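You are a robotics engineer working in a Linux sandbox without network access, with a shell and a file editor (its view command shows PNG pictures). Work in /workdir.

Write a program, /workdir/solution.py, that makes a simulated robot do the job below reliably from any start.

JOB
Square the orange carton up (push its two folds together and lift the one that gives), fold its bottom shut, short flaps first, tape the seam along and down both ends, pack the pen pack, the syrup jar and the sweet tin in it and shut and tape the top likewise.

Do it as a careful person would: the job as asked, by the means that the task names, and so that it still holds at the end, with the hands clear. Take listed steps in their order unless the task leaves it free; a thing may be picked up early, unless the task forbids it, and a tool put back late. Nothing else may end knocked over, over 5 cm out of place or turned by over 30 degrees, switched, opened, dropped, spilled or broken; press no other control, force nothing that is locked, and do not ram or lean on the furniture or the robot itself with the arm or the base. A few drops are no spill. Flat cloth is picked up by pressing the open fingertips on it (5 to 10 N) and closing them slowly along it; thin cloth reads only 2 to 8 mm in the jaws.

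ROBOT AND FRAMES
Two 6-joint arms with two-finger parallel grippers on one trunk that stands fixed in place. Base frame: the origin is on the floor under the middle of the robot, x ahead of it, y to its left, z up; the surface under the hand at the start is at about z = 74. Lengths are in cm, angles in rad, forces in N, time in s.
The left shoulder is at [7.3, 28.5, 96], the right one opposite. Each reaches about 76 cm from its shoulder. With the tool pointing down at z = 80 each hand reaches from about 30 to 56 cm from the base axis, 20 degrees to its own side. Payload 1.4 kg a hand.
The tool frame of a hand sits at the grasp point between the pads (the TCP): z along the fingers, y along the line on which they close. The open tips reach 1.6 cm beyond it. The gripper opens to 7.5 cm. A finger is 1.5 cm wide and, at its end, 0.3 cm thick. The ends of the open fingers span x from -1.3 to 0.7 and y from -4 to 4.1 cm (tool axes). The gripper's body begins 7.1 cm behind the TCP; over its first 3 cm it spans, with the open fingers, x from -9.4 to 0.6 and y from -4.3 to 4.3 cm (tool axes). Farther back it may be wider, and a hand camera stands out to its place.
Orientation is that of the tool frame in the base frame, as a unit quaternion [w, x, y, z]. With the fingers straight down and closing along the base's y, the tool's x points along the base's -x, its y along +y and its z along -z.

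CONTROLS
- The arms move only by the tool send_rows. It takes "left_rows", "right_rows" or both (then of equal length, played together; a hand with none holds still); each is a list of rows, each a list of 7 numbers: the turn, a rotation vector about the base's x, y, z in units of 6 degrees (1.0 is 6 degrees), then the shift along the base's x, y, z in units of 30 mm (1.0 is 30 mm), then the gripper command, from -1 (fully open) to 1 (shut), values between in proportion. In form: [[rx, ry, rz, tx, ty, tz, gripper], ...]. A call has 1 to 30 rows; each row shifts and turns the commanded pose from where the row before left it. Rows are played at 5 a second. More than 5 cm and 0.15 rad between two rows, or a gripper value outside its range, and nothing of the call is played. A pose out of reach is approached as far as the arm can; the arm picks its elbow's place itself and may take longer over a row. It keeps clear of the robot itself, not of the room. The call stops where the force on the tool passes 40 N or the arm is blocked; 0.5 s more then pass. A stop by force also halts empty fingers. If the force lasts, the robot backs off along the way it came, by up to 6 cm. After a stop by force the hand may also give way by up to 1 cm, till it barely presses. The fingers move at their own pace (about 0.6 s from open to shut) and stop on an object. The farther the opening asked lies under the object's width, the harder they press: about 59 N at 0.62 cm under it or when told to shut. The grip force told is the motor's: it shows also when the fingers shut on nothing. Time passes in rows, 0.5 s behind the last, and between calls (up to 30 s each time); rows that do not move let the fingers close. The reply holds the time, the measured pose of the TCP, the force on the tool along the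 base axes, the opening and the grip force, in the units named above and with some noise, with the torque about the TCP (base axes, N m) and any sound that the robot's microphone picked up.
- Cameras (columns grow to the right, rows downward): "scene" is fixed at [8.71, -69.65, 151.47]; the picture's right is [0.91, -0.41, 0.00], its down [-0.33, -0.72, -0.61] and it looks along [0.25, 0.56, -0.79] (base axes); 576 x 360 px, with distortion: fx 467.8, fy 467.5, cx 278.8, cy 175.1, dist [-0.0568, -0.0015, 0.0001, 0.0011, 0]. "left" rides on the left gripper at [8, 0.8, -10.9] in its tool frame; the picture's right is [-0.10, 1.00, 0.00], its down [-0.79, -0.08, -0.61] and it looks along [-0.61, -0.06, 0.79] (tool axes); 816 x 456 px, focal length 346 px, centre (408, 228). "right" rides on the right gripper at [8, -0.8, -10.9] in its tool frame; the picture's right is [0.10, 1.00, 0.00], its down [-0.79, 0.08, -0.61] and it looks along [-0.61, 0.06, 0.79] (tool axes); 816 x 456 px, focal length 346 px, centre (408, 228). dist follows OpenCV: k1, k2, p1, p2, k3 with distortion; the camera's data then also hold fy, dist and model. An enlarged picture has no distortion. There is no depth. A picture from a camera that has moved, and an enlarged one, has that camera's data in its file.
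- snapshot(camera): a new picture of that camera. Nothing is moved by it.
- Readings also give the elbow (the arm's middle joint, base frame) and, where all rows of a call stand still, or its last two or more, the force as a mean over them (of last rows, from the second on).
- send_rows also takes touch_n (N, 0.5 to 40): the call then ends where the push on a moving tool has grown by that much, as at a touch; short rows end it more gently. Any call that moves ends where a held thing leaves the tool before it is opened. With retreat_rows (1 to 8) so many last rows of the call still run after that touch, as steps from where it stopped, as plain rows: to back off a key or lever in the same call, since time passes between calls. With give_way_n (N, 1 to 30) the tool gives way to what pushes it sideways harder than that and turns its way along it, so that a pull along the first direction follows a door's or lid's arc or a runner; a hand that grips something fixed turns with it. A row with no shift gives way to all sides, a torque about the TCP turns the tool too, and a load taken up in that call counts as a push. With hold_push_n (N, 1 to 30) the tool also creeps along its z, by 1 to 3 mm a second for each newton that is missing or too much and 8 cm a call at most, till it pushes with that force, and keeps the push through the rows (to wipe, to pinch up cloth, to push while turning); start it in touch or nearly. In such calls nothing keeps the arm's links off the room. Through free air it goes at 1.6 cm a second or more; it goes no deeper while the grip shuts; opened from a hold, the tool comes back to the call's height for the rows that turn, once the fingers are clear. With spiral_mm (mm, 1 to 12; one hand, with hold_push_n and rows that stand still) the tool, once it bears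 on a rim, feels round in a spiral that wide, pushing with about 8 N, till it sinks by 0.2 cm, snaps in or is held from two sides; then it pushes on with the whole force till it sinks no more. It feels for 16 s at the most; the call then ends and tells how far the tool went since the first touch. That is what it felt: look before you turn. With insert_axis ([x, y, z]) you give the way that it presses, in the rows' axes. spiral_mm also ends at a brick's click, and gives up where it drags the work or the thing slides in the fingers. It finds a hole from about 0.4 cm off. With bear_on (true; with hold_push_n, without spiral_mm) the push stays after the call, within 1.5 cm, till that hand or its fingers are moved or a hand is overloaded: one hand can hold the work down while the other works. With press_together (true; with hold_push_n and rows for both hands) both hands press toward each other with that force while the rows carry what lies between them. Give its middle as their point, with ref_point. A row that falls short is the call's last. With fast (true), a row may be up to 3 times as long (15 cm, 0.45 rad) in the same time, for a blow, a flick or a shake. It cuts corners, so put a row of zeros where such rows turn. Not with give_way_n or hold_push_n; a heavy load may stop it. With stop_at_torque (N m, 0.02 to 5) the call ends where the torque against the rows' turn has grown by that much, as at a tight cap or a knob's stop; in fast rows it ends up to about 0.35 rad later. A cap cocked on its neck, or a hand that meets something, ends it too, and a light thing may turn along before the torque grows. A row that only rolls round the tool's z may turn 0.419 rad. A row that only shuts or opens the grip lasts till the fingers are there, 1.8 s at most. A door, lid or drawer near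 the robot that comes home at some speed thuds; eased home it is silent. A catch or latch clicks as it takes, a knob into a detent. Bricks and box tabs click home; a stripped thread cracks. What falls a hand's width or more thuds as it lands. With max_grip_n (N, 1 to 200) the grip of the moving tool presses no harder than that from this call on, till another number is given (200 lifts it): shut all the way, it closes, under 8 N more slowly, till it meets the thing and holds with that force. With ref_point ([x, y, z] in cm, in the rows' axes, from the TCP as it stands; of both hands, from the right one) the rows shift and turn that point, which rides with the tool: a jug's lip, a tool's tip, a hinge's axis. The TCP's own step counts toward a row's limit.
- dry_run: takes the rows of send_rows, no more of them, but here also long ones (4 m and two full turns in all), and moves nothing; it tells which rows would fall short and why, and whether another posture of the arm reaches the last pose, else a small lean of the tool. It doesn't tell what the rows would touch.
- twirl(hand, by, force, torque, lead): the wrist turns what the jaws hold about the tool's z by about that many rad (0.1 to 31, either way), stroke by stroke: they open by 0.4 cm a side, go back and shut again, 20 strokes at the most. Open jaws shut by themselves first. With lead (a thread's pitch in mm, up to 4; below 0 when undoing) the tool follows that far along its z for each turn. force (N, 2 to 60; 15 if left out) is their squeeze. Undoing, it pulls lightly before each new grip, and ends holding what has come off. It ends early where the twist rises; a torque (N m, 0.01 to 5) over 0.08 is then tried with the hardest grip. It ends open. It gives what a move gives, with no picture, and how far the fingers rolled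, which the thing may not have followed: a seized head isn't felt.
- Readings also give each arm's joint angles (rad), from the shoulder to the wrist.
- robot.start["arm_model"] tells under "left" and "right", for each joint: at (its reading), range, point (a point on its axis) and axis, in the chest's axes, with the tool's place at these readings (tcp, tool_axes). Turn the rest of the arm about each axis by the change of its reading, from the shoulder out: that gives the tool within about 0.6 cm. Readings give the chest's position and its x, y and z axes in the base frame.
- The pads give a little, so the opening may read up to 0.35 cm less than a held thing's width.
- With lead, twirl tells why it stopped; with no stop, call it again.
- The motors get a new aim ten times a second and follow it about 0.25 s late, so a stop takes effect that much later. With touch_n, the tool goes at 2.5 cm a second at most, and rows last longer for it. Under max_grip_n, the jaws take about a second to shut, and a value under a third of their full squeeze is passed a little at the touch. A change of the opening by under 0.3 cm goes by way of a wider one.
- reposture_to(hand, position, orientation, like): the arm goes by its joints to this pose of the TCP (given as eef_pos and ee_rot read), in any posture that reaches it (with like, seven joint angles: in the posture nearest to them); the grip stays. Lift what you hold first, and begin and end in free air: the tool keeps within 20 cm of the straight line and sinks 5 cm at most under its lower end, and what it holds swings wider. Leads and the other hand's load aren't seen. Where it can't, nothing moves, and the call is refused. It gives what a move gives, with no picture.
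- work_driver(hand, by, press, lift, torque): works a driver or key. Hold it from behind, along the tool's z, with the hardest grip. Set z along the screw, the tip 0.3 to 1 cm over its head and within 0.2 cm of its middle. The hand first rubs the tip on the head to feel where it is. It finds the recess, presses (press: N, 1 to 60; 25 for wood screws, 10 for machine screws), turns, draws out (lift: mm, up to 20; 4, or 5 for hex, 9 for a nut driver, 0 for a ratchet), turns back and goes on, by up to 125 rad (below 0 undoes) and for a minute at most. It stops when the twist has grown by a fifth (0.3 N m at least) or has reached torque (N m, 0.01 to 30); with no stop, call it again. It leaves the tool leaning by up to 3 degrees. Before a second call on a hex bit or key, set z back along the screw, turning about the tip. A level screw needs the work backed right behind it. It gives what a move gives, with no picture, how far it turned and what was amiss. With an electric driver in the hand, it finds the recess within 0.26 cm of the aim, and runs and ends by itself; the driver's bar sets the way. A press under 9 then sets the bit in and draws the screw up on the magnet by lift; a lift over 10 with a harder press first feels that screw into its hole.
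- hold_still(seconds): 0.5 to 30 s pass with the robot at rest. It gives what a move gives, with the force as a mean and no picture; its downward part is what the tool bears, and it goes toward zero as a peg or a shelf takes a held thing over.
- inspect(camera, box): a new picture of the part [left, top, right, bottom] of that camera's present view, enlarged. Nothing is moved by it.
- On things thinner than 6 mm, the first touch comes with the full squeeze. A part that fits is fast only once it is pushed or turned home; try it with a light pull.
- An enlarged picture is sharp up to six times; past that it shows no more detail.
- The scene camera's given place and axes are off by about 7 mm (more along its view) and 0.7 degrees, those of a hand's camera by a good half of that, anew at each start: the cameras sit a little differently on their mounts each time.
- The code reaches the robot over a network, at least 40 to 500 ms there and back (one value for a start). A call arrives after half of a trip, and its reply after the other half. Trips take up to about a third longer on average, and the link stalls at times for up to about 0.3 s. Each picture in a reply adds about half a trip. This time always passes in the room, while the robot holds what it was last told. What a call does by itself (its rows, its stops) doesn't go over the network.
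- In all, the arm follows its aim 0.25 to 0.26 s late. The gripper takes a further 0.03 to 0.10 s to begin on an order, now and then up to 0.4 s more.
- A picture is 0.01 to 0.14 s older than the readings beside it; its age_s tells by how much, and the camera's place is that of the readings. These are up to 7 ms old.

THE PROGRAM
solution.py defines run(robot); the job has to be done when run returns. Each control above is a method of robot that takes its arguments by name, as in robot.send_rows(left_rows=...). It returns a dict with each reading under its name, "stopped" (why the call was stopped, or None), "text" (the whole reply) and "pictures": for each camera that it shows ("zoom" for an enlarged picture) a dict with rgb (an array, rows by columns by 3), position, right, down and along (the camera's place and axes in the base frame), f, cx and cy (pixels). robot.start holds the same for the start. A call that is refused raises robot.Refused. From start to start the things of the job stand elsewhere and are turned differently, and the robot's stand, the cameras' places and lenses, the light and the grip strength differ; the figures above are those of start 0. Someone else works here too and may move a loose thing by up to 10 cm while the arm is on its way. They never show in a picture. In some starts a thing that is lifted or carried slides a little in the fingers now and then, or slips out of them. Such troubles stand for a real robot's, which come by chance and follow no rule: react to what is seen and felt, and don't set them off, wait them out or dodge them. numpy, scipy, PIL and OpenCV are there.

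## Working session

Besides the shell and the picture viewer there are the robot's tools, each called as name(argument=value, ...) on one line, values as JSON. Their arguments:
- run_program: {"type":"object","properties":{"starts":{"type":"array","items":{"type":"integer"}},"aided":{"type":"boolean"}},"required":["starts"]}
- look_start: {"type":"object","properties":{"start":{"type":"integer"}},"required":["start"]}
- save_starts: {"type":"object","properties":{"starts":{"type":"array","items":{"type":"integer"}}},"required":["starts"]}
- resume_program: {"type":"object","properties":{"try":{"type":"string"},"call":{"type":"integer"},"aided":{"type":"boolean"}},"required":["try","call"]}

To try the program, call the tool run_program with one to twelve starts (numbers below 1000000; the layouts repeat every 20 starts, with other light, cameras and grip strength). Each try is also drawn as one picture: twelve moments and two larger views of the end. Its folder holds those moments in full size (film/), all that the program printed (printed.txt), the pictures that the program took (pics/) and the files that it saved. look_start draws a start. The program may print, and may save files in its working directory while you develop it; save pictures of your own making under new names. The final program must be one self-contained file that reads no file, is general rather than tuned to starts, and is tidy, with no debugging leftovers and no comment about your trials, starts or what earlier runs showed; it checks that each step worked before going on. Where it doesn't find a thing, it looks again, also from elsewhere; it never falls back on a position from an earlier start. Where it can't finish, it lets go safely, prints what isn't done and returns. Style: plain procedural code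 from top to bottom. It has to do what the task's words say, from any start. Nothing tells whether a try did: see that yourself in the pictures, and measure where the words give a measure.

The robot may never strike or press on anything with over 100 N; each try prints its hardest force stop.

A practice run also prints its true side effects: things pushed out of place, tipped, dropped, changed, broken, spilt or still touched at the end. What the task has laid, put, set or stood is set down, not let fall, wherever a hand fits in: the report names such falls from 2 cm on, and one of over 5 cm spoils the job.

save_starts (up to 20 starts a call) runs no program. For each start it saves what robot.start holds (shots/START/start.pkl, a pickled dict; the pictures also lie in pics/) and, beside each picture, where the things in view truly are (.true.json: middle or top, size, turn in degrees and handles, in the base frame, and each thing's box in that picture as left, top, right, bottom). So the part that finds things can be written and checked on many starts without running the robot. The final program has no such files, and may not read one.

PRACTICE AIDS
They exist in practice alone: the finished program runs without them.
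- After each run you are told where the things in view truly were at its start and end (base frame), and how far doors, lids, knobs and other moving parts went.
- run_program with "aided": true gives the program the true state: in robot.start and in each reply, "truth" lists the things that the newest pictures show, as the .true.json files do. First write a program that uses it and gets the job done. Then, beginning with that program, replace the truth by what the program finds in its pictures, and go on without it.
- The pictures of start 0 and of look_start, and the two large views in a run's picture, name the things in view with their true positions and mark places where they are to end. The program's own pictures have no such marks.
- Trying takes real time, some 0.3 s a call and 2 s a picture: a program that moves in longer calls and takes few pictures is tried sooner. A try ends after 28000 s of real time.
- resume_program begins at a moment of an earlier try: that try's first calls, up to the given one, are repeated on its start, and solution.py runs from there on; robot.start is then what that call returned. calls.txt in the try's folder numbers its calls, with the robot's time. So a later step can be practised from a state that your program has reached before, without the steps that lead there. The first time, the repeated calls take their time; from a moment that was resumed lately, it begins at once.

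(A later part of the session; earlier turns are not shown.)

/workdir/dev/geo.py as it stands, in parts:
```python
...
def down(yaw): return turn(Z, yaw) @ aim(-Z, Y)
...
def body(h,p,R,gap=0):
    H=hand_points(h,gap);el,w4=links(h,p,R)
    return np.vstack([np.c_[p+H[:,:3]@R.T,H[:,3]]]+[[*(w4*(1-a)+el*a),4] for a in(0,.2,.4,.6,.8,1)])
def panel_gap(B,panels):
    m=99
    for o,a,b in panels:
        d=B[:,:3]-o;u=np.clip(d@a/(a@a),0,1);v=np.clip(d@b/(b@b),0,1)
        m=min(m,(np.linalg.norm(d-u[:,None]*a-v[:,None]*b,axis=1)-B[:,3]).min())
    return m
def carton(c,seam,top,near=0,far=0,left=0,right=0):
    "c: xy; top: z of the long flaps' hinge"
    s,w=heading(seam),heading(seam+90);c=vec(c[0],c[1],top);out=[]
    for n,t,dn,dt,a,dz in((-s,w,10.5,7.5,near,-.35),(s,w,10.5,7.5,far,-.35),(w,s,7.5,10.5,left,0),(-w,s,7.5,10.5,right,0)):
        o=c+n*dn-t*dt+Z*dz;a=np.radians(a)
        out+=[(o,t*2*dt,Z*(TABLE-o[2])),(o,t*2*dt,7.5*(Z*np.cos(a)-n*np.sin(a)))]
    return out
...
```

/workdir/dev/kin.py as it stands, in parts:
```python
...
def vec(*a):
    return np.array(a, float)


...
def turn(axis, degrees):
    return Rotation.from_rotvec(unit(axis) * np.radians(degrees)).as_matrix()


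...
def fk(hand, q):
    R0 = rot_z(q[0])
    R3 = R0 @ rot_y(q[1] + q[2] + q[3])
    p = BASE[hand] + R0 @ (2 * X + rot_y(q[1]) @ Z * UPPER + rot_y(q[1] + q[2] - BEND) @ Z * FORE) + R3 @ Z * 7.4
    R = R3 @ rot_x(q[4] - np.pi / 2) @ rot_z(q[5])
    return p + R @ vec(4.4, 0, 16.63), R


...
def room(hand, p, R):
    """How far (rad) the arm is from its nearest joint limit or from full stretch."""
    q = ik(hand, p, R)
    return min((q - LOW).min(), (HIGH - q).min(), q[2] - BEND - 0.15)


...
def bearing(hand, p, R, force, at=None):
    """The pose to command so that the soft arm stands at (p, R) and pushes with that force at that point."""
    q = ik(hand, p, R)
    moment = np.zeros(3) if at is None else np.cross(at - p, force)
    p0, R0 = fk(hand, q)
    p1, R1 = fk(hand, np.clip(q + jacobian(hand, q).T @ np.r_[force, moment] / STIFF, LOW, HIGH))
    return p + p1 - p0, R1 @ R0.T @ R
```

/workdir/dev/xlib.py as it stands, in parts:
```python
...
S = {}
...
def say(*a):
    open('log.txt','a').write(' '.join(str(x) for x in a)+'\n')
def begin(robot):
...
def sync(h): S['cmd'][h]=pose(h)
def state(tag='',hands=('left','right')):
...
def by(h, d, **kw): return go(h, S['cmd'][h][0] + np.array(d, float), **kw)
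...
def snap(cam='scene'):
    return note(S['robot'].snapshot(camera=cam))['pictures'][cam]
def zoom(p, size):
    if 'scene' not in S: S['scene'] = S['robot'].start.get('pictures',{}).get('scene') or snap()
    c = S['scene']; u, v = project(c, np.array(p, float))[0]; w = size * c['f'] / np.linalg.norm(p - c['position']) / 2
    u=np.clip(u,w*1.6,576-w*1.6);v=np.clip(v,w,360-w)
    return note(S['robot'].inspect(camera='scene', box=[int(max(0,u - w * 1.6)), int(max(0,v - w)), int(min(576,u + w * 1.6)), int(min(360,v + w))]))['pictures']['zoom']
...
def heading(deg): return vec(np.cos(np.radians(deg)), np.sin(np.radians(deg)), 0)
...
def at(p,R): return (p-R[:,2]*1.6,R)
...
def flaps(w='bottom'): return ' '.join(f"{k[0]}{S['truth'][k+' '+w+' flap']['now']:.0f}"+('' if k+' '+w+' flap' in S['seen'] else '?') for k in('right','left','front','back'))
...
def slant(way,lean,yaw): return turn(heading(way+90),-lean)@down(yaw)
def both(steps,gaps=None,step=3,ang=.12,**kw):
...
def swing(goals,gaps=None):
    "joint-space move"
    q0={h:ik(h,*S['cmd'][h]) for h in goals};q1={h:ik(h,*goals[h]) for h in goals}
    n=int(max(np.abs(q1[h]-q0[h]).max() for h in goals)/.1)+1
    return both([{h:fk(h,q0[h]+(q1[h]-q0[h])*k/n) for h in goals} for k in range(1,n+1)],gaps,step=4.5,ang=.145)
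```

```bash
cd /workdir && ./lg; ./sheet - 3 1 7 0.8
```

```text
71 above L(36.1 17.8 103.5) F(-0.7 0.2 2.2)  R(30.6 -5.8 100.9) F(-0.0 0.5 -0.8)  bt=1 fb=-1 lb=26 rb=50 rw=87 C(34.9 3.3 87.1)-165,90
73 r52 l26 f-1 b-0 R(30.2 -5.9 98.4) F(0.4 0.7 -0.5)  bt=1 fb=-1 lb=26 rb=52 rw=87 C(34.9 3.3 87.1)-165,90
75 r93 l26 f-1 b-0 R(32.4 -5.4 93.8) F(-0.2 0.7 -4.1)  bt=1 fb=-1 lb=26 rb=93 rw=88 C(35.1 3.4 87.1)-165,90
77 r130 l26 f-1 b-0 R(30.8 -5.8 90.6) F(-1.0 0.1 -3.7)  bt=1 fb=-1 lb=26 rb=130 rw=87 C(34.9 3.2 87.1)-165,90
79 r140 l26 f-1 b-0 R(29.1 -6.7 89.6) F(-1.1 0.2 -4.5)  bt=1 fb=-1 lb=26 rb=140 rw=86 C(34.0 2.4 87.1)-167,90
81 r142 l26 f-1 b-0 R(27.2 -7.3 89.1) F(-1.6 0.1 -4.5)  bt=1 fb=-1 lb=26 rb=142 rw=86 C(32.0 1.8 87.1)-167,90
83 r140 l27 f-1 b-0 R(25.8 -7.8 89.0) F(-2.9 -0.1 -5.2)  bt=1 fb=-1 lb=27 rb=140 rw=86 C(30.3 1.2 87.1)-167,90
85 r80 l19 f-1 b-0 R(27.6 -6.5 103.7) F(0.5 0.3 -0.1)  bt=1 fb=-1 lb=19 rb=80 rw=87 C(32.0 1.6 87.1)-166,90
87 r80 l19 f-1 b-0 R(27.6 -6.6 103.7) F(0.5 0.3 -0.1)  bt=1 fb=-1 lb=19 rb=80 rw=87 C(32.0 1.6 87.1)-166,90
89 r80 l19 f-1 b-0 R(27.5 -6.6 103.7) F(0.5 0.3 -0.2)  bt=1 fb=-1 lb=19 rb=80 rw=87 C(32.0 1.6 87.1)-166,90
89 162.2 s snapshot
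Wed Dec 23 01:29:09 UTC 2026
/workdir/runs/030_start18 6
```

View /workdir/v/a.png

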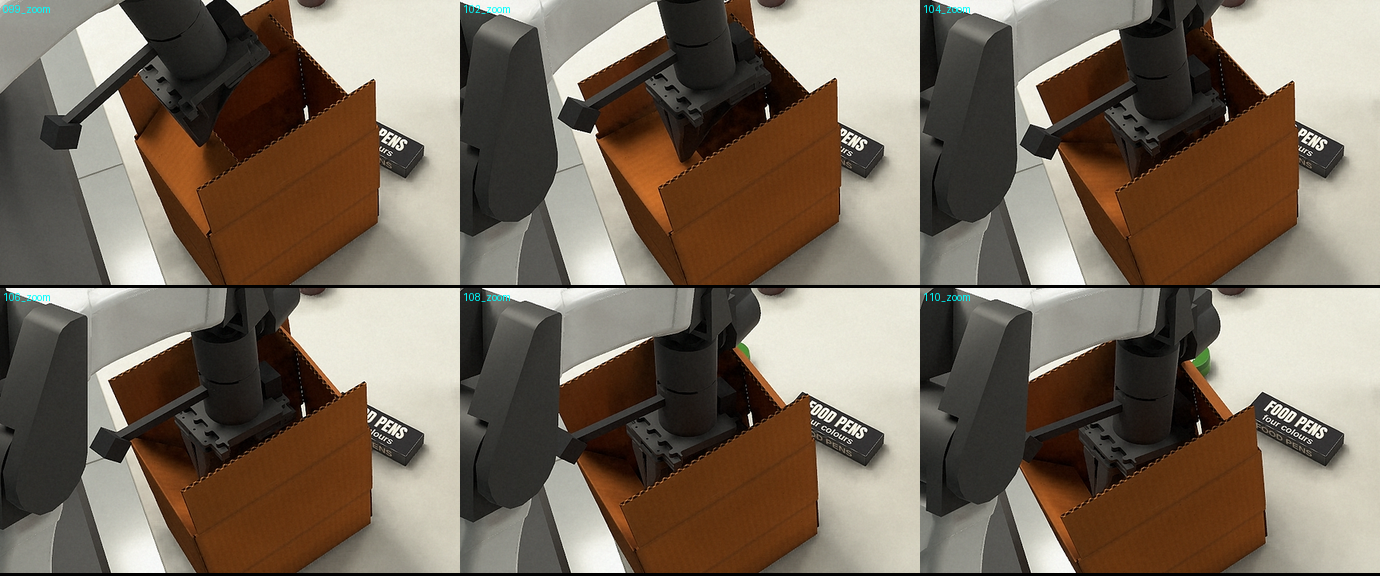

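```bash
cd /workdir
cat >> dev/xlib.py <<'E'
def boxpose():
    "centre (z of the long flaps' hinge) and seam heading from the truth"
    T=S['truth'];a=vec(*T['orange carton']['centre']);b=vec(*T['back wall']['centre'])
    if not {'orange carton','back wall'}<=S['seen']: say('stale box')
    return (a+b)/2+Z*5.55,(T['orange carton']['yaw']+70)%180-70
def over(H,n,a,r): return H+r*(Z*np.cos(np.radians(a))+n*np.sin(np.radians(a)))
def push(h,p,R,F): return bearing(h,*at(p,R),F,p)
def flap_cmd(h,H,n,a,r,F,R): return push(h,over(H,n,a,r),R,over(0,n,a+90,F))
E
./mk 25 57 <<'E'
def run(robot):
    begin(robot);sync('left');sync('right');state('start')
    c=vec(38.85,-4.4,92.3);s=heading(14)
    R={'left':slant(-40,32,-100),'right':slant(30,45,110)};sg={'left':1,'right':-1}
    def P(a,r,F=0): return {h:flap_cmd(h,c+s*sg[h]*10.6,-s*sg[h],a,r,F,R[h]) for h in R}
    g=P(-15,10);g['left']=(g['left'][0],slant(-40,42,-100))
    swing(g,{'left':0,'right':0});state('above')
    both([P(-28,6.5)])
    both([P(-5,6),P(10,6,2),P(30,6,3.5),P(50,6,4)],step=1);zoom(c,36);state(flaps())
    both([P(70,6,4),P(90,6,4)],step=1);zoom(c,36);state(flaps())
    both([P(60,6),P(30,6.5),P(10,9)],step=2)
    both([{'left':(S['cmd']['left'][0]+vec(-4,4,3),R['left'])},{'left':(vec(36,18,104),R['left'])}])
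    zoom(c,36);state(flaps());h='right'
    for sg,l0,l1 in((-1,12,0),(1,30,15)):
        c,yaw=boxpose();s=heading(yaw);H=c+s*sg*10.5-Z*.35;n=-s*sg
        swing({h:at(H+n*3.5+Z*8.5,slant(yaw,l0,yaw))})
        both([{h:push(h,H+n*x+Z*z,slant(yaw,l,yaw),-Z*F)} for x,z,F,l in((3.5,4,2,l0),(4.5,0,6,l1),(3.8,-3,6,l1),(3.2,-6.3,5,l1))],step=1);zoom(c,36);state(flaps(),[h])
        both([{h:push(h,H+n*x+Z*z,slant(yaw,l,yaw),-Z*F)} for x,z,F,l in((6,-3,0,l1),(7,1,0,l1),(7,9,0,l0))],step=2);snap();state(flaps(),[h])
    zoom(c,36)
E
```

```text
(no output)
```

resume_program(try="025_start18", call=57, aided=true)

```text
start 18: the program ran to its end; ended at 125 s after 20 calls; force stops 0; side effects: none; picture: runs/031_start18/film.png
truly, at the start (base frame, cm): orange carton middle [33.8, -3.1, 74.2], turned -76.0 degrees; pen pack middle [52.5, 2.1, 75.1], turned -57.0 degrees; orange carton inside top [29.0, -4.3, 81.8], turned -76.0 degrees; syrup jar middle [55.7, 31.8, 75.9], turned -92.0 degrees; sweet tin middle [44.6, 18.7, 75.4], turned 117.0 degrees; orange carton back wall middle [37.5, -17.7, 75.1], turned to 178.0 degrees (shut 90.0, open 0.0); orange carton back bottom flap middle [28.4, -20.0, 75.1], turned to 0.0 degrees (shut 90.0, open 0.0); orange carton front bottom flap middle [24.7, -5.4, 74.2], turned to 0.0 degrees (shut 90.0, open 0.0); orange carton left wall middle [33.1, -0.2, 74.8], turned to 2.0 degrees (shut 90.0, open 0.0); orange carton left bottom flap middle [24.3, -2.4, 74.8], turned to 0.0 degrees (shut 90.0, open 0.0); orange carton right wall middle [38.2, -20.6, 74.4], turned to 2.0 degrees (shut 90.0, open 0.0); orange carton right bottom flap middle [29.5, -22.8, 74.4], turned to -0.0 degrees (shut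 90.0, open 0.0); orange carton back top flap middle [46.6, -15.4, 75.1], turned to 0.0 degrees (shut 90.0, open 0.0); orange carton front top flap middle [42.9, -0.8, 74.2], turned to 0.0 degrees (shut 90.0, open 0.0); orange carton left top flap middle [41.8, 2.0, 74.8], turned to 0.0 degrees (shut 90.0, open 0.0); orange carton right top flap middle [46.9, -18.4, 74.4], turned to -0.0 degrees (shut 90.0, open 0.0)
truly, at the end (base frame, cm): orange carton middle [38.7, 3.1, 87.1], turned -162.0 degrees; pen pack middle [53.4, 2.5, 75.1], turned -64.0 degrees; orange carton inside top [41.1, -4.2, 92.1], turned -162.0 degrees; syrup jar middle [55.7, 31.8, 75.9], turned -92.0 degrees; sweet tin middle [44.6, 18.7, 75.4], turned 117.0 degrees; orange carton front bottom flap middle [38.7, 3.1, 96.5], turned to -0.0 degrees (shut 90.0, open 0.0); orange carton back bottom flap middle [42.9, -11.7, 96.5], turned to 0.0 degrees (shut 90.0, open 0.0); orange carton right bottom flap middle [34.0, -6.7, 94.0], turned to 63.8 degrees (shut 90.0, open 0.0); orange carton left bottom flap middle [47.5, -2.0, 93.6], turned to 70.7 degrees (shut 90.0, open 0.0); orange carton back wall middle [42.9, -11.7, 87.1], turned to 92.5 degrees (shut 90.0, open 0.0); orange carton right wall middle [30.7, -7.6, 87.1], turned to 87.5 degrees (shut 90.0, open 0.0); orange carton left wall middle [51.0, -1.0, 87.1], turned to 87.5 degrees (shut 90.0, open 0.0); orange carton front top flap middle [38.8, 3.1, 77.8], turned to 0.9 degrees (shut 90.0, open 0.0); orange carton back top flap middle [42.9, -11.6, 77.8], turned to 0.6 degrees (shut 90.0, open 0.0); orange carton right top flap middle [30.7, -7.6, 78.2], turned to 0.1 degrees (shut 90.0, open 0.0); orange carton left top flap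 middle [51.0, -1.0, 78.2], turned to 0.0 degrees (shut 90.0, open 0.0)
truly, parts that move: orange carton back wall turns from 90 (shut) to 0 (open) degrees: 178 at the start, 87.9 to 178 on the way, 92.5 at the end; orange carton back bottom flap turns from 90 (shut) to 0 (open) degrees: 0 at the start, 0 to 0 on the way, 0 at the end; orange carton front bottom flap turns from 90 (shut) to 0 (open) degrees: 0 at the start, 0 to 0 on the way, -0 at the end; orange carton left wall turns from 90 (shut) to 0 (open) degrees: 2 at the start, 2 to 92.1 on the way, 87.5 at the end; orange carton left bottom flap turns from 90 (shut) to 0 (open) degrees: 0 at the start, 0 to 135.8 on the way, 70.7 at the end; orange carton right wall turns from 90 (shut) to 0 (open) degrees: 2 at the start, 2 to 92.1 on the way, 87.5 at the end; orange carton right bottom flap turns from 90 (shut) to 0 (open) degrees: -0 at the start, -0 to 102.1 on the way, 63.8 at the end; orange carton back top flap turns from 90 (shut) to 0 (open) degrees: 0 at the start, 0 to 0.6 on the way, 0.6 at the end
```

```bash
cd /workdir && ./lg; ./sheet - 3 0 7 0.8 zoom
```

```text
57 start L(32.0 20.2 97.9) F(-0.1 0.2 0.1)  R(25.6 -20.9 97.5) F(-0.1 0.2 -0.0)  ft=2 rb=1 rw=92 C(36.7 3.0 87.1)-166,90
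58 above L(51.0 -0.6 103.3) F(0.7 0.0 0.3)  R(25.0 -8.3 102.8) F(-0.5 0.0 0.6)  ft=2 rb=1 rw=92 C(36.7 3.0 87.1)-166,90
61 r60 l50 f0 b0 L(44.7 -2.1 97.4) F(-3.8 -1.1 -1.8)  R(31.5 -6.9 96.8) F(5.3 1.9 -4.9)  ft=1 lb=50 rb=60 rw=88 C(37.0 3.1 87.1)-165,90
63 r102 l92 f0 b0 L(43.5 -2.4 94.2) F(-0.3 -1.0 -4.3)  R(33.1 -6.4 93.0) F(1.0 0.5 -4.5)  ft=1 lb=92 rb=102 rw=88 C(37.0 3.1 87.1)-165,90
66 r52 l46 f0 b0 L(36.2 17.9 104.2) F(0.6 -0.3 -0.3)  R(29.1 -7.2 101.9) F(-1.8 -0.7 1.2)  ft=1 lb=46 rb=52 rw=88 C(36.9 3.1 87.1)-165,90
69 r85 l34 f0 b0 R(32.0 -6.2 86.9) F(-0.2 -0.1 -2.0)  ft=1 lb=34 rb=85 rw=88 C(32.6 2.0 87.1)-164,90
71 r64 l35 f0 b0 R(34.9 -5.4 102.2) F(-0.2 -0.5 2.9)  ft=1 lb=35 rb=64 rw=87 C(35.6 2.8 87.1)-162,90
74 r64 l136 f-0 b0 R(43.2 -2.9 86.8) F(0.9 0.5 -3.5)  ft=1 lb=136 rb=64 rw=88 C(38.0 3.2 87.1)-162,90
76 r64 l71 f-0 b0 R(40.2 -3.8 102.4) F(-0.1 0.1 0.8)  bt=1 ft=1 lb=71 rb=64 rw=88 C(38.7 3.1 87.1)-162,90
77 124.8 s inspect
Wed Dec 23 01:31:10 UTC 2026
/workdir/runs/031_start18 6
```

View /workdir/v/a.png

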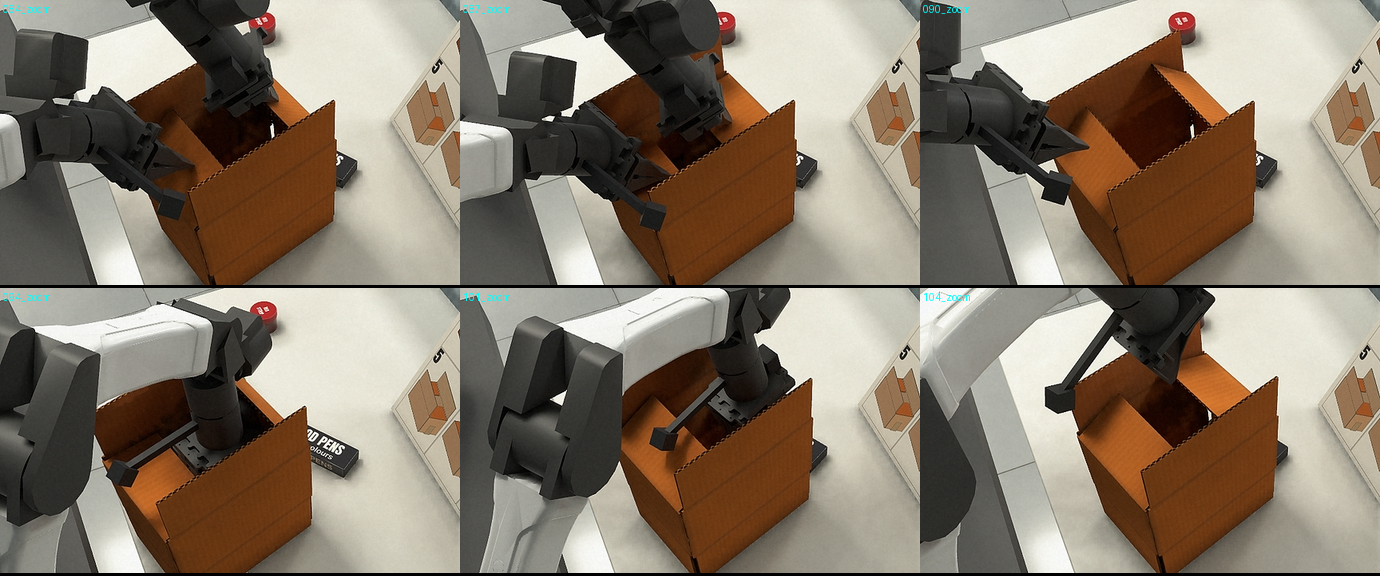

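```bash
cd /workdir && ./mk 31 77 <<'E'
def run(robot):
    begin(robot)
    c,yaw=boxpose();w=heading(yaw+90);sg={'left':1,'right':-1}
    R={'left':slant(yaw-80,40,yaw),'right':slant(yaw+80,40,yaw)}
    def P(a,r,F=0): return {h:flap_cmd(h,c+w*sg[h]*7.8,-w*sg[h],a,r,F,R[h]) for h in R}
    both([P(-25,12)]);both([P(-30,7)])
    both([P(-5,6),P(10,5.5,2),P(25,5.5,4.5)],step=1);zoom(c,36);state(flaps())
    both([P(45,5.5,6)],step=1);zoom(c,36);state(flaps())
    both([P(70,5.5,7)],step=1);zoom(c,36);state(flaps())
    both([P(90,5.5,8)],step=1);zoom(c,36);state(flaps())
    both([P(90,5.5,14)],step=1);zoom(c,36);state(flaps())
    both([P(60,5.5),P(30,6),P(0,9)],step=2);zoom(c,36);state(flaps())
E
```

```text
(no output)
```

resume_program(try="031_start18", call=77, aided=true)

```text
start 18: the program ran to its end; ended at 143 s after 14 calls; force stops 0; side effects: none; picture: runs/032_start18/film.png
truly, at the start (base frame, cm): orange carton middle [33.8, -3.1, 74.2], turned -76.0 degrees; pen pack middle [52.5, 2.1, 75.1], turned -57.0 degrees; orange carton inside top [29.0, -4.3, 81.8], turned -76.0 degrees; syrup jar middle [55.7, 31.8, 75.9], turned -92.0 degrees; sweet tin middle [44.6, 18.7, 75.4], turned 117.0 degrees; orange carton back wall middle [37.5, -17.7, 75.1], turned to 178.0 degrees (shut 90.0, open 0.0); orange carton back bottom flap middle [28.4, -20.0, 75.1], turned to 0.0 degrees (shut 90.0, open 0.0); orange carton front bottom flap middle [24.7, -5.4, 74.2], turned to 0.0 degrees (shut 90.0, open 0.0); orange carton left wall middle [33.1, -0.2, 74.8], turned to 2.0 degrees (shut 90.0, open 0.0); orange carton left bottom flap middle [24.3, -2.4, 74.8], turned to 0.0 degrees (shut 90.0, open 0.0); orange carton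 right wall middle [38.2, -20.6, 74.4], turned to 2.0 degrees (shut 90.0, open 0.0); orange carton right bottom flap middle [29.5, -22.8, 74.4], turned to -0.0 degrees (shut 90.0, open 0.0); orange carton back top flap middle [46.6, -15.4, 75.1], turned to 0.0 degrees (shut 90.0, open 0.0); orange carton front top flap middle [42.9, -0.8, 74.2], turned to 0.0 degrees (shut 90.0, open 0.0); orange carton left top flap middle [41.8, 2.0, 74.8], turned to 0.0 degrees (shut 90.0, open 0.0); orange carton right top flap middle [46.9, -18.4, 74.4], turned to -0.0 degrees (shut 90.0, open 0.0)
truly, at the end (base frame, cm): orange carton middle [38.0, 0.6, 87.1], turned -166.0 degrees; pen pack middle [53.4, 2.5, 75.1], turned -64.0 degrees; orange carton inside top [39.8, -6.8, 92.1], turned -166.0 degrees; syrup jar middle [55.7, 31.8, 75.9], turned -92.0 degrees; sweet tin middle [44.6, 18.7, 75.4], turned 117.0 degrees; orange carton front bottom flap middle [38.0, 0.5, 96.5], turned to 1.4 degrees (shut 90.0, open 0.0); orange carton back bottom flap middle [41.6, -14.2, 96.5], turned to 1.2 degrees (shut 90.0, open 0.0); orange carton left bottom flap middle [46.7, -5.1, 93.6], turned to 70.0 degrees (shut 90.0, open 0.0); orange carton right bottom flap middle [32.8, -8.6, 94.0], turned to 64.2 degrees (shut 90.0, open 0.0); orange carton back wall middle [41.6, -14.3, 87.1], turned to 90.2 degrees (shut 90.0, open 0.0); orange carton left wall middle [50.2, -4.3, 87.1], turned to 89.8 degrees (shut 90.0, open 0.0); orange carton right wall middle [29.4, -9.4, 87.1], turned to 89.8 degrees (shut 90.0, open 0.0); orange carton front top flap middle [38.0, 0.6, 77.8], turned to 0.3 degrees (shut 90.0, open 0.0); orange carton back top flap middle [41.6, -14.3, 77.8],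 turned to 0.9 degrees (shut 90.0, open 0.0); orange carton left top flap middle [50.2, -4.3, 78.2], turned to 0.0 degrees (shut 90.0, open 0.0); orange carton right top flap middle [29.4, -9.4, 78.2], turned to 0.1 degrees (shut 90.0, open 0.0)
truly, parts that move: orange carton back wall turns from 90 (shut) to 0 (open) degrees: 178 at the start, 87.9 to 178 on the way, 90.2 at the end; orange carton back bottom flap turns from 90 (shut) to 0 (open) degrees: 0 at the start, 0 to 6.9 on the way, 1.2 at the end; orange carton front bottom flap turns from 90 (shut) to 0 (open) degrees: 0 at the start, 0 to 5.2 on the way, 1.4 at the end; orange carton left wall turns from 90 (shut) to 0 (open) degrees: 2 at the start, 2 to 92.1 on the way, 89.8 at the end; orange carton left bottom flap turns from 90 (shut) to 0 (open) degrees: 0 at the start, 0 to 135.8 on the way, 70 at the end; orange carton right wall turns from 90 (shut) to 0 (open) degrees: 2 at the start, 2 to 92.1 on the way, 89.8 at the end; orange carton right bottom flap turns from 90 (shut) to 0 (open) degrees: -0 at the start, -0 to 102.1 on the way, 64.2 at the end; orange carton back top flap turns from 90 (shut) to 0 (open) degrees: 0 at the start, 0 to 8 on the way, 0.9 at the end
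```

```bash
cd /workdir && ./lg; ./sheet - 3 0 7 0.8 zoom
```

```text
room [np.float64(0.48), np.float64(-0.76)]
STOP None [('right hand out of reach, approached as far as the arm can', 'row 16 (row 16: joint 4 at its end (1 is at the shoulder); short by 0.5 cm and 0.017 rad)')]
room [np.float64(0.67), np.float64(-0.0)]
STOP None [('right hand out of reach, approached as far as the arm can', 'row 3 (row 3: joint 4 at its end (1 is at the shoulder); short by 0.7 cm and 0.035 rad)')]
room [np.float64(0.83), np.float64(0.03)]
81 r64 l71 f5 b7 L(38.1 3.3 97.5) F(1.0 -6.4 -1.3)  R(42.2 -12.0 99.5) F(-2.1 8.8 -6.9)  bb=7 bt=1 fb=5 ft=1 lb=71 rb=64 rw=90 C(38.6 3.0 87.1)-163,90
83 r64 l71 f4 b7 L(38.1 3.3 95.0) F(2.1 -9.5 -3.2)  R(42.4 -12.2 96.7) F(-2.7 11.5 -5.0)  bb=7 bt=2 fb=4 ft=-1 lb=71 rb=64 rw=90 C(38.7 2.9 87.1)-163,90
85 r64 l71 f1 b2 L(38.0 3.0 94.3) F(3.8 -14.1 -12.3)  R(42.6 -12.5 94.1) F(-2.5 13.0 -7.5)  bb=2 bt=3 fb=1 ft=-2 lb=71 rb=64 rw=90 C(38.7 2.7 87.1)-163,90
87 r64 l71 f1 b2 L(38.1 2.6 94.1) F(5.1 -16.0 -19.6)  R(42.7 -13.0 93.9) F(-1.6 15.1 -15.6)  bb=2 bt=7 fb=1 ft=-6 lb=71 rb=64 rw=90 C(38.9 2.2 87.1)-163,90
89 r64 l71 f1 b2 L(38.1 2.5 93.5) F(3.9 -13.8 -24.2)  R(42.8 -13.2 93.8) F(-1.8 14.2 -22.1)  bb=2 bt=8 fb=1 ft=-7 lb=71 rb=64 rw=90 C(38.9 2.0 87.1)-163,90
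room [np.float64(0.8), np.float64(-0.0)]
91 r64 l70 f1 b1 L(37.8 3.9 102.0) F(-1.6 3.0 3.4)  R(43.8 -12.7 102.9) F(-0.7 -0.0 0.3)  bb=1 bt=1 fb=1 lb=70 rb=64 rw=90 C(38.0 0.6 87.1)-166,90
91 142.5 s inspect
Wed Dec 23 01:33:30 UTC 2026
/workdir/runs/032_start18 7
```

View /workdir/v/a.png

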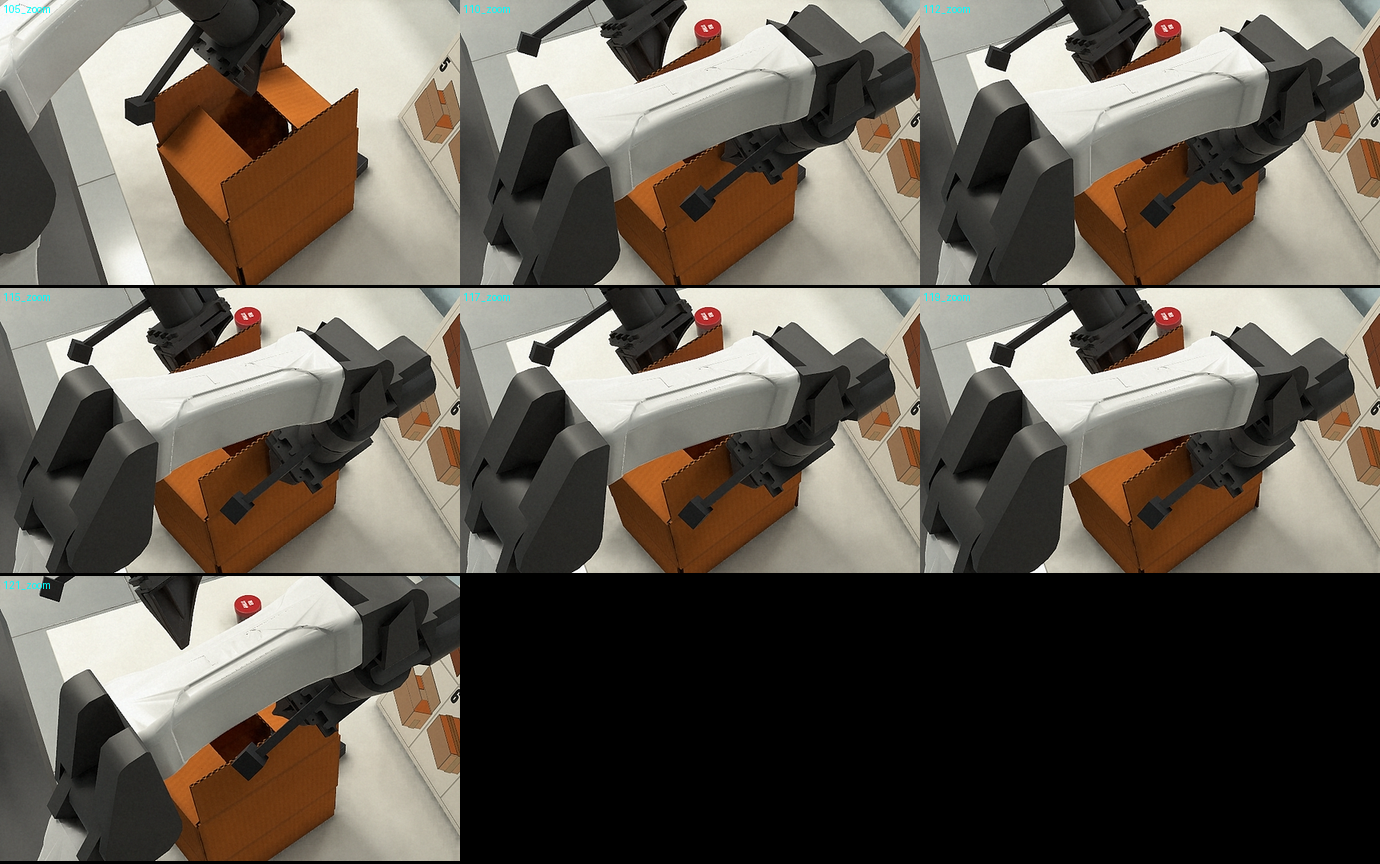

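```bash
cd /workdir/dev && cat > s2.py <<'E'
from geo import *
import itertools
c=vec(39,-4,0)
for seam in(15,30):
  s=heading(seam);w=heading(seam+90)
  for h,sg in(('right',-1),('right',1),('left',-1),('left',1)):
    out=[]
    for la,lw,side,off in itertools.product(range(0,41,5),range(-30,31,10),(90,-90),np.arange(-5,5.1,1)):
        R=turn(w,-la*sg)@turn(s,lw)@down(seam+side);m=9;g=99
        for top in(92.65,85.3):
          for x,z,gap in((2,6,7.5),(2,-3,7.5),(.5,-3,2)):
            p=c+s*sg*(10.5-x)+Z*(top-.35+z)+w*off
            m=min(m,room(h,*at(p,R)))
            if m<.1:break
            g=min(g,panel_gap(body(h,*at(p,R),gap),carton(c,seam,top)[4:]))
        if m>.1 and g>.8: out.append((m,g,la,lw,side,off))
    print(seam,h,sg,len(out))
    for o in sorted(out,key=lambda o:-min(o[0]*6,o[1])+.01*o[2])[:3]: print('  ',np.array(o))
E
python3 s2.py
```

```text
15 right -1 19
   [ 0.26  1.62  0.   20.   90.   -1.  ]
   [ 0.25  1.96  0.   20.   90.   -2.  ]
   [ 0.34  1.5   0.   30.   90.   -1.  ]
15 right 1 70
   [ 0.35  1.9  20.    0.   90.   -5.  ]
   [ 0.34  1.84 20.    0.   90.   -4.  ]
   [ 0.52  1.83 25.    0.   90.   -5.  ]
15 left -1 34
   [  0.38   1.96   0.   -20.   -90.     2.  ]
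   [  0.33   1.94   5.   -20.   -90.     2.  ]
   [  0.36   1.62   0.   -20.   -90.     1.  ]
15 left 1 42
   [  0.28   1.5    0.   -30.   -90.     1.  ]
   [  0.39   1.62  15.   -20.   -90.     2.  ]
   [  0.42   1.47   5.   -30.   -90.     1.  ]
30 right -1 17
   [  0.18   1.73   0.    10.   -90.     5.  ]
   [ 0.14  1.26  0.   20.   90.    0.  ]
   [ 0.14  1.13  0.   30.   90.    0.  ]
30 right 1 84
   [  0.35   1.9   20.     0.   -90.     5.  ]
   [ 0.37  1.9  20.    0.   90.   -5.  ]
   [ 0.36  1.84 20.    0.   90.   -4.  ]
30 left -1 37
   [  0.37   1.96   0.   -20.   -90.     2.  ]
   [  0.35   1.94   5.   -20.   -90.     2.  ]
   [  0.34   1.82  10.   -20.   -90.     2.  ]
30 left 1 44
   [  0.34   1.82  10.   -20.   -90.     2.  ]
   [  0.5   1.5   0.  -30.  -90.    1. ]
   [  0.42   1.62  15.   -20.   -90.     2.  ]
```

```bash
cd /workdir && ./mk 31 66 <<'E'
def run(robot):
    begin(robot)
    by('right',[-2,-2,3]);swing({'right':(vec(30,-32,100),slant(0,15,0))});h='left'
    for sg,la in((-1,0),(1,10)):
        snap();c,yaw=boxpose();s=heading(yaw);w=heading(yaw+90);H=c+s*sg*10.6-Z*.35+w*2;n=-s*sg
        R=turn(w,-la*sg)@turn(s,-22)@down(yaw-90);R0=turn(s,-12)@R
        swing({h:at(H+n*2+Z*9.5,R0)},{h:7.5})
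        both([{h:at(H+n*2+Z*5,R)}])
        both([{h:push(h,H+n*x+Z*z,R,-Z*F)} for x,z,F in((2.3,0,4),(2,-3,4))],step=1);zoom(c,36);state(flaps(),[h])
        for g in(5,3.5,2.5,1.8)+((1.2,) if sg>0 else ()):
            both([{h:push(h,H+n*min(g/2-.2,2),R,-Z*2) if 0 else push(h,H+n*min(g/2-.2,1.5)-Z*3,R,-Z*2)}]*3,{h:g},max_grip_n=25);zoom(c,36);state(flaps(),[h])
        both([{h:at(H+n*1.5-Z*3,R)}]*3+[{h:at(H+n*2+Z*5,R)},{h:at(H+n*2+Z*9.5,R0)}],{h:7.5});zoom(c,36);state(flaps(),[h])
E
```

```text
(no output)
```

resume_program(try="031_start18", call=66, aided=true)

```text
start 18: the program ran to its end; ended at 142 s after 34 calls; force stops 0; side effects: none; picture: runs/033_start18/film.png
truly, at the start (base frame, cm): orange carton middle [33.8, -3.1, 74.2], turned -76.0 degrees; pen pack middle [52.5, 2.1, 75.1], turned -57.0 degrees; orange carton inside top [29.0, -4.3, 81.8], turned -76.0 degrees; syrup jar middle [55.7, 31.8, 75.9], turned -92.0 degrees; sweet tin middle [44.6, 18.7, 75.4], turned 117.0 degrees; orange carton back wall middle [37.5, -17.7, 75.1], turned to 178.0 degrees (shut 90.0, open 0.0); orange carton back bottom flap middle [28.4, -20.0, 75.1], turned to 0.0 degrees (shut 90.0, open 0.0); orange carton front bottom flap middle [24.7, -5.4, 74.2], turned to 0.0 degrees (shut 90.0, open 0.0); orange carton left wall middle [33.1, -0.2, 74.8], turned to 2.0 degrees (shut 90.0, open 0.0); orange carton left bottom flap middle [24.3, -2.4, 74.8], turned to 0.0 degrees (shut 90.0, open 0.0); orange carton right wall middle [38.2, -20.6, 74.4], turned to 2.0 degrees (shut 90.0, open 0.0); orange carton right bottom flap middle [29.5, -22.8, 74.4], turned to -0.0 degrees (shut 90.0, open 0.0); orange carton back top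 flap middle [46.6, -15.4, 75.1], turned to 0.0 degrees (shut 90.0, open 0.0); orange carton front top flap middle [42.9, -0.8, 74.2], turned to 0.0 degrees (shut 90.0, open 0.0); orange carton left top flap middle [41.8, 2.0, 74.8], turned to 0.0 degrees (shut 90.0, open 0.0); orange carton right top flap middle [46.9, -18.4, 74.4], turned to -0.0 degrees (shut 90.0, open 0.0)
truly, at the end (base frame, cm): orange carton middle [36.7, 2.0, 87.1], turned -161.0 degrees; pen pack middle [52.5, 2.1, 75.1], turned -57.0 degrees; orange carton inside top [39.2, -5.3, 92.1], turned -161.0 degrees; syrup jar middle [55.7, 31.8, 75.9], turned -92.0 degrees; sweet tin middle [44.6, 18.7, 75.4], turned 117.0 degrees; orange carton left bottom flap middle [46.3, -2.7, 95.0], turned to 45.8 degrees (shut 90.0, open 0.0); orange carton front bottom flap middle [36.7, 2.0, 96.5], turned to -0.6 degrees (shut 90.0, open 0.0); orange carton back bottom flap middle [40.9, -12.8, 96.5], turned to -0.0 degrees (shut 90.0, open 0.0); orange carton left wall middle [48.9, -1.9, 87.1], turned to 87.0 degrees (shut 90.0, open 0.0); orange carton right bottom flap middle [31.6, -8.0, 94.7], turned to 51.5 degrees (shut 90.0, open 0.0); orange carton back wall middle [40.9, -12.8, 87.1], turned to 93.0 degrees (shut 90.0, open 0.0); orange carton right wall middle [28.7, -8.9, 87.1], turned to 87.0 degrees (shut 90.0, open 0.0); orange carton left top flap middle [48.9, -1.9, 78.2], turned to 0.0 degrees (shut 90.0, open 0.0); orange carton front top flap middle [36.7, 2.0, 77.8], turned to 0.2 degrees (shut 90.0, open 0.0); orange carton back top flap middle [40.9, -12.7, 77.8], turned to 1.0 degrees (shut 90.0, open 0.0); red tape gun middle [40.1, -46.3, 76.9], turned 9.0 degrees
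truly, parts that move: orange carton back wall turns from 90 (shut) to 0 (open) degrees: 178 at the start, 87.9 to 178 on the way, 93 at the end; orange carton back bottom flap turns from 90 (shut) to 0 (open) degrees: 0 at the start, 0 to 0 on the way, -0 at the end; orange carton front bottom flap turns from 90 (shut) to 0 (open) degrees: 0 at the start, -0.6 to 0 on the way, -0.6 at the end; orange carton left wall turns from 90 (shut) to 0 (open) degrees: 2 at the start, 2 to 92.1 on the way, 87 at the end; orange carton left bottom flap turns from 90 (shut) to 0 (open) degrees: 0 at the start, 0 to 92.1 on the way, 45.8 at the end; orange carton right wall turns from 90 (shut) to 0 (open) degrees: 2 at the start, 2 to 92.1 on the way, 87 at the end; orange carton right bottom flap turns from 90 (shut) to 0 (open) degrees: -0 at the start, -0 to 102.1 on the way, 51.5 at the end; orange carton back top flap turns from 90 (shut) to 0 (open) degrees: 0 at the start, 0 to 1 on the way, 1 at the end
```

```bash
cd /workdir && ./lg; ./sheet - 4 0 16 0.6 zoom
```

```text
73 r65 l46 f0 b0 L(29.5 -3.5 90.3) F(0.2 -0.8 -3.0)  ft=1 lb=46 rb=65 rw=88 C(36.1 3.1 87.2)-164,90
75 r69 l46 f0 b0 L(29.0 -3.8 90.2) F(0.8 -0.6 -0.9) g6.69 ft=1 lb=46 rb=69 rw=87 C(35.7 2.8 87.8)-164,89
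77 r69 l46 f0 b0 L(29.0 -3.8 90.2) F(0.8 -0.6 -0.9) g6.69 ft=1 lb=46 rb=69 rw=87 C(35.7 2.8 87.8)-164,89
79 r69 l46 f0 b0 L(28.7 -3.9 90.2) F(0.4 -0.6 -0.8) g6.69 ft=1 lb=46 rb=69 rw=87 C(35.5 2.7 87.9)-164,89
81 r70 l46 f0 b0 L(28.6 -3.9 90.2) F(0.2 -0.8 -0.7) g6.69 ft=1 lb=46 rb=70 rw=87 C(35.4 2.7 88.0)-164,89
83 r52 l46 f0 b-0 L(29.6 -3.9 103.1) F(0.1 -0.6 0.2)  ft=1 lb=46 rb=52 rw=87 C(35.4 2.6 87.1)-165,90
88 r52 l59 f-0 b-0 L(43.9 0.3 90.3) F(1.3 -1.1 -3.8)  bt=1 lb=59 rb=52 rw=87 C(36.1 2.8 87.1)-166,90
90 r52 l58 f-1 b-0 L(44.6 0.2 90.7) F(0.8 -1.2 -2.7) g5.43 bt=1 fb=-1 lb=58 rb=52 rw=87 C(35.8 2.3 87.2)-165,90
92 r52 l48 f-1 b-0 L(45.4 0.4 91.8) F(0.6 -2.2 -5.1) g4.18 bt=1 fb=-1 lb=48 rb=52 rw=87 C(35.9 2.2 87.2)-163,89
94 r52 l43 f-1 b-0 L(45.8 0.5 92.2) F(1.0 -2.5 -6.4) g3.65 bt=1 fb=-1 ft=-1 lb=43 rb=52 rw=88 C(36.0 2.0 87.3)-162,89
96 r52 l42 f-1 b-0 L(46.2 0.6 92.4) F(1.0 -2.7 -6.9) g3.53 bt=1 fb=-1 ft=-1 lb=42 rb=52 rw=88 C(36.2 1.8 87.4)-160,88
98 r52 l42 f-1 b-0 L(46.4 0.6 92.4) F(1.1 -2.7 -7.1) g3.53 bt=1 fb=-1 ft=-1 lb=42 rb=52 rw=88 C(36.3 1.8 87.4)-160,88
100 r52 l46 f-1 b-0 L(44.4 -0.0 103.0) F(0.5 -0.7 0.3)  bt=1 fb=-1 lb=46 rb=52 rw=87 C(36.7 2.0 87.1)-161,90
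100 141.8 s inspect
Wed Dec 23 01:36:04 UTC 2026
/workdir/runs/033_start18 14
```

View /workdir/v/a.png

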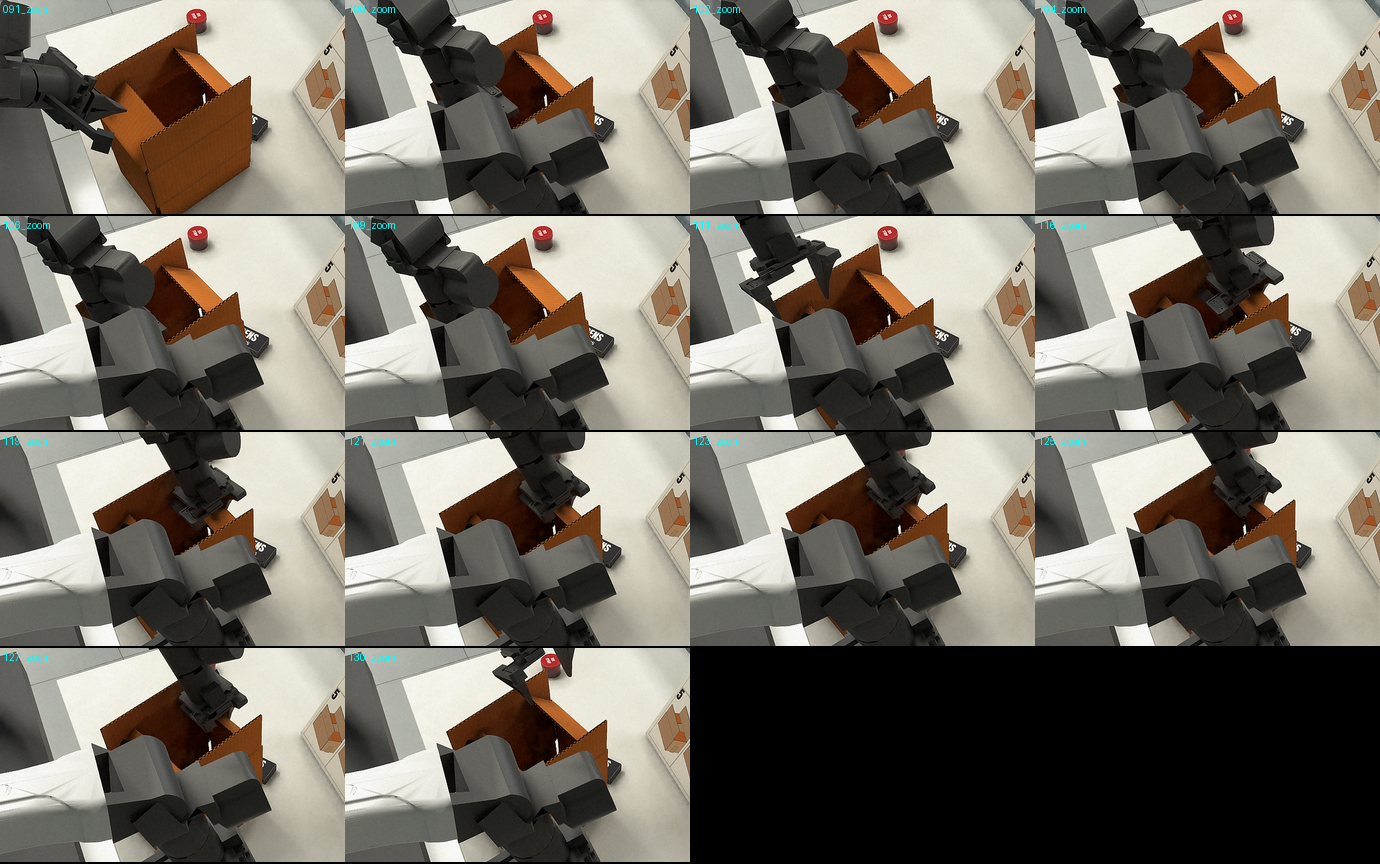

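```bash
cd /workdir && ./mk 31 66 <<'E'
def run(robot):
    begin(robot)
    by('right',[-2,-2,3]);swing({'right':fk('right',vec(-.3,-.9,2.2,1.3,1.57,0))});h='left'
    for sg,la in((-1,0),(1,10)):
        snap();c,yaw=boxpose();s=heading(yaw);w=heading(yaw+90);H=c+s*sg*10.6-Z*.35+w*2;n=-s*sg
        R=turn(w,-la*sg)@turn(s,-22)@down(yaw-90);R0=turn(s,-12)@R
        y=R[:,1]*np.sign(R[:,1]@n)
        def inner(x,z,F=0,g=7.5): p=H+n*x+Z*z;return bearing(h,*at(p-y*g/2,R),-Z*F,p)
        swing({h:at(H+Z*9.5,R0)},{h:7.5})
        both([{h:inner(3.5,5.5)}])
        both([{h:inner(*a)} for a in((3.8,3.3,1),(4.7,1.8,4),(5,0,5))],step=1);zoom(c,36);state(flaps(),[h])
        both([{h:inner(*a)} for a in((4.7,-2,5),(4.2,-3.5,5))],step=1);zoom(c,36);state(flaps(),[h])
        for g in(4.5,3,2)+((1.2,) if sg>0 else ()):
            both([{h:inner(min(g-.3,4),-3.5,2,g)}]*3,{h:g},max_grip_n=25);zoom(c,36);state(flaps(),[h])
        both([{h:inner(4,-3)}]*3+[{h:inner(5,0)},{h:inner(4,5)},{h:at(H+Z*9.5,R0)}],{h:7.5});zoom(c,36);state(flaps(),[h])
E
```

```text
(no output)
```

resume_program(try="031_start18", call=66, aided=true)

```text
start 18: the program ran to its end; ended at 142 s after 34 calls; force stops 0; side effects: none; picture: runs/034_start18/film.png
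truly, at the start (base frame, cm): orange carton middle [33.8, -3.1, 74.2], turned -76.0 degrees; pen pack middle [52.5, 2.1, 75.1], turned -57.0 degrees; orange carton inside top [29.0, -4.3, 81.8], turned -76.0 degrees; syrup jar middle [55.7, 31.8, 75.9], turned -92.0 degrees; sweet tin middle [44.6, 18.7, 75.4], turned 117.0 degrees; orange carton back wall middle [37.5, -17.7, 75.1], turned to 178.0 degrees (shut 90.0, open 0.0); orange carton back bottom flap middle [28.4, -20.0, 75.1], turned to 0.0 degrees (shut 90.0, open 0.0); orange carton front bottom flap middle [24.7, -5.4, 74.2], turned to 0.0 degrees (shut 90.0, open 0.0); orange carton left wall middle [33.1, -0.2, 74.8], turned to 2.0 degrees (shut 90.0, open 0.0); orange carton left bottom flap middle [24.3, -2.4, 74.8], turned to 0.0 degrees (shut 90.0, open 0.0); orange carton right wall middle [38.2, -20.6, 74.4], turned to 2.0 degrees (shut 90.0, open 0.0); orange carton right bottom flap middle [29.5, -22.8, 74.4], turned to -0.0 degrees (shut 90.0, open 0.0); orange carton back top flap middle [46.6, -15.4, 75.1], turned to 0.0 degrees (shut 90.0, open 0.0); orange carton front top flap middle [42.9, -0.8, 74.2], turned to 0.0 degrees (shut 90.0, open 0.0); orange carton left top flap middle [41.8, 2.0, 74.8], turned to 0.0 degrees (shut 90.0, open 0.0); orange carton right top flap middle [46.9, -18.4, 74.4], turned to -0.0 degrees (shut 90.0, open 0.0)
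truly, at the end (base frame, cm): orange carton middle [36.5, 3.9, 87.1], turned -166.0 degrees; pen pack middle [52.8, 2.3, 75.1], turned -60.0 degrees; orange carton inside top [38.3, -3.6, 92.1], turned -166.0 degrees; syrup jar middle [55.7, 31.8, 75.9], turned -92.0 degrees; orange carton left bottom flap middle [44.7, -1.9, 91.9], turned to 96.5 degrees (shut 90.0, open 0.0); orange carton front bottom flap middle [36.5, 3.9, 96.5], turned to -0.1 degrees (shut 90.0, open 0.0); orange carton left wall middle [48.4, -1.2, 87.1], turned to 87.4 degrees (shut 90.0, open 0.0); orange carton back bottom flap middle [39.5, -11.2, 96.5], turned to 0.0 degrees (shut 90.0, open 0.0); orange carton right bottom flap middle [31.3, -5.4, 92.5], turned to 87.6 degrees (shut 90.0, open 0.0); orange carton back wall middle [39.5, -11.2, 87.1], turned to 92.6 degrees (shut 90.0, open 0.0); orange carton left top flap middle [48.4, -1.2, 78.2], turned to 0.1 degrees (shut 90.0, open 0.0); orange carton right wall middle [27.6, -6.2, 87.1], turned to 87.4 degrees (shut 90.0, open 0.0); orange carton front top flap middle [36.5, 3.8, 77.8], turned to 0.8 degrees (shut 90.0, open 0.0); orange carton back top flap middle [39.5, -11.2, 77.8], turned to 0.6 degrees (shut 90.0, open 0.0); orange carton right top flap middle [27.6, -6.1, 78.2], turned to 0.1 degrees (shut 90.0, open 0.0); red tape gun middle [40.1, -46.3, 76.9], turned 9.0 degrees
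truly, parts that move: orange carton back wall turns from 90 (shut) to 0 (open) degrees: 178 at the start, 92 to 178 on the way, 92.6 at the end; orange carton back bottom flap turns from 90 (shut) to 0 (open) degrees: 0 at the start, 0 to 0 on the way, 0 at the end; orange carton front bottom flap turns from 90 (shut) to 0 (open) degrees: 0 at the start, -0.1 to 0 on the way, -0.1 at the end; orange carton left wall turns from 90 (shut) to 0 (open) degrees: 2 at the start, 2 to 88 on the way, 87.4 at the end; orange carton left bottom flap turns from 90 (shut) to 0 (open) degrees: 0 at the start, 0 to 172 on the way, 96.5 at the end; orange carton right wall turns from 90 (shut) to 0 (open) degrees: 2 at the start, 2 to 88 on the way, 87.4 at the end; orange carton right bottom flap turns from 90 (shut) to 0 (open) degrees: -0 at the start, -0 to 156 on the way, 87.6 at the end; orange carton back top flap turns from 90 (shut) to 0 (open) degrees: 0 at the start, 0 to 0.6 on the way, 0.6 at the end
```

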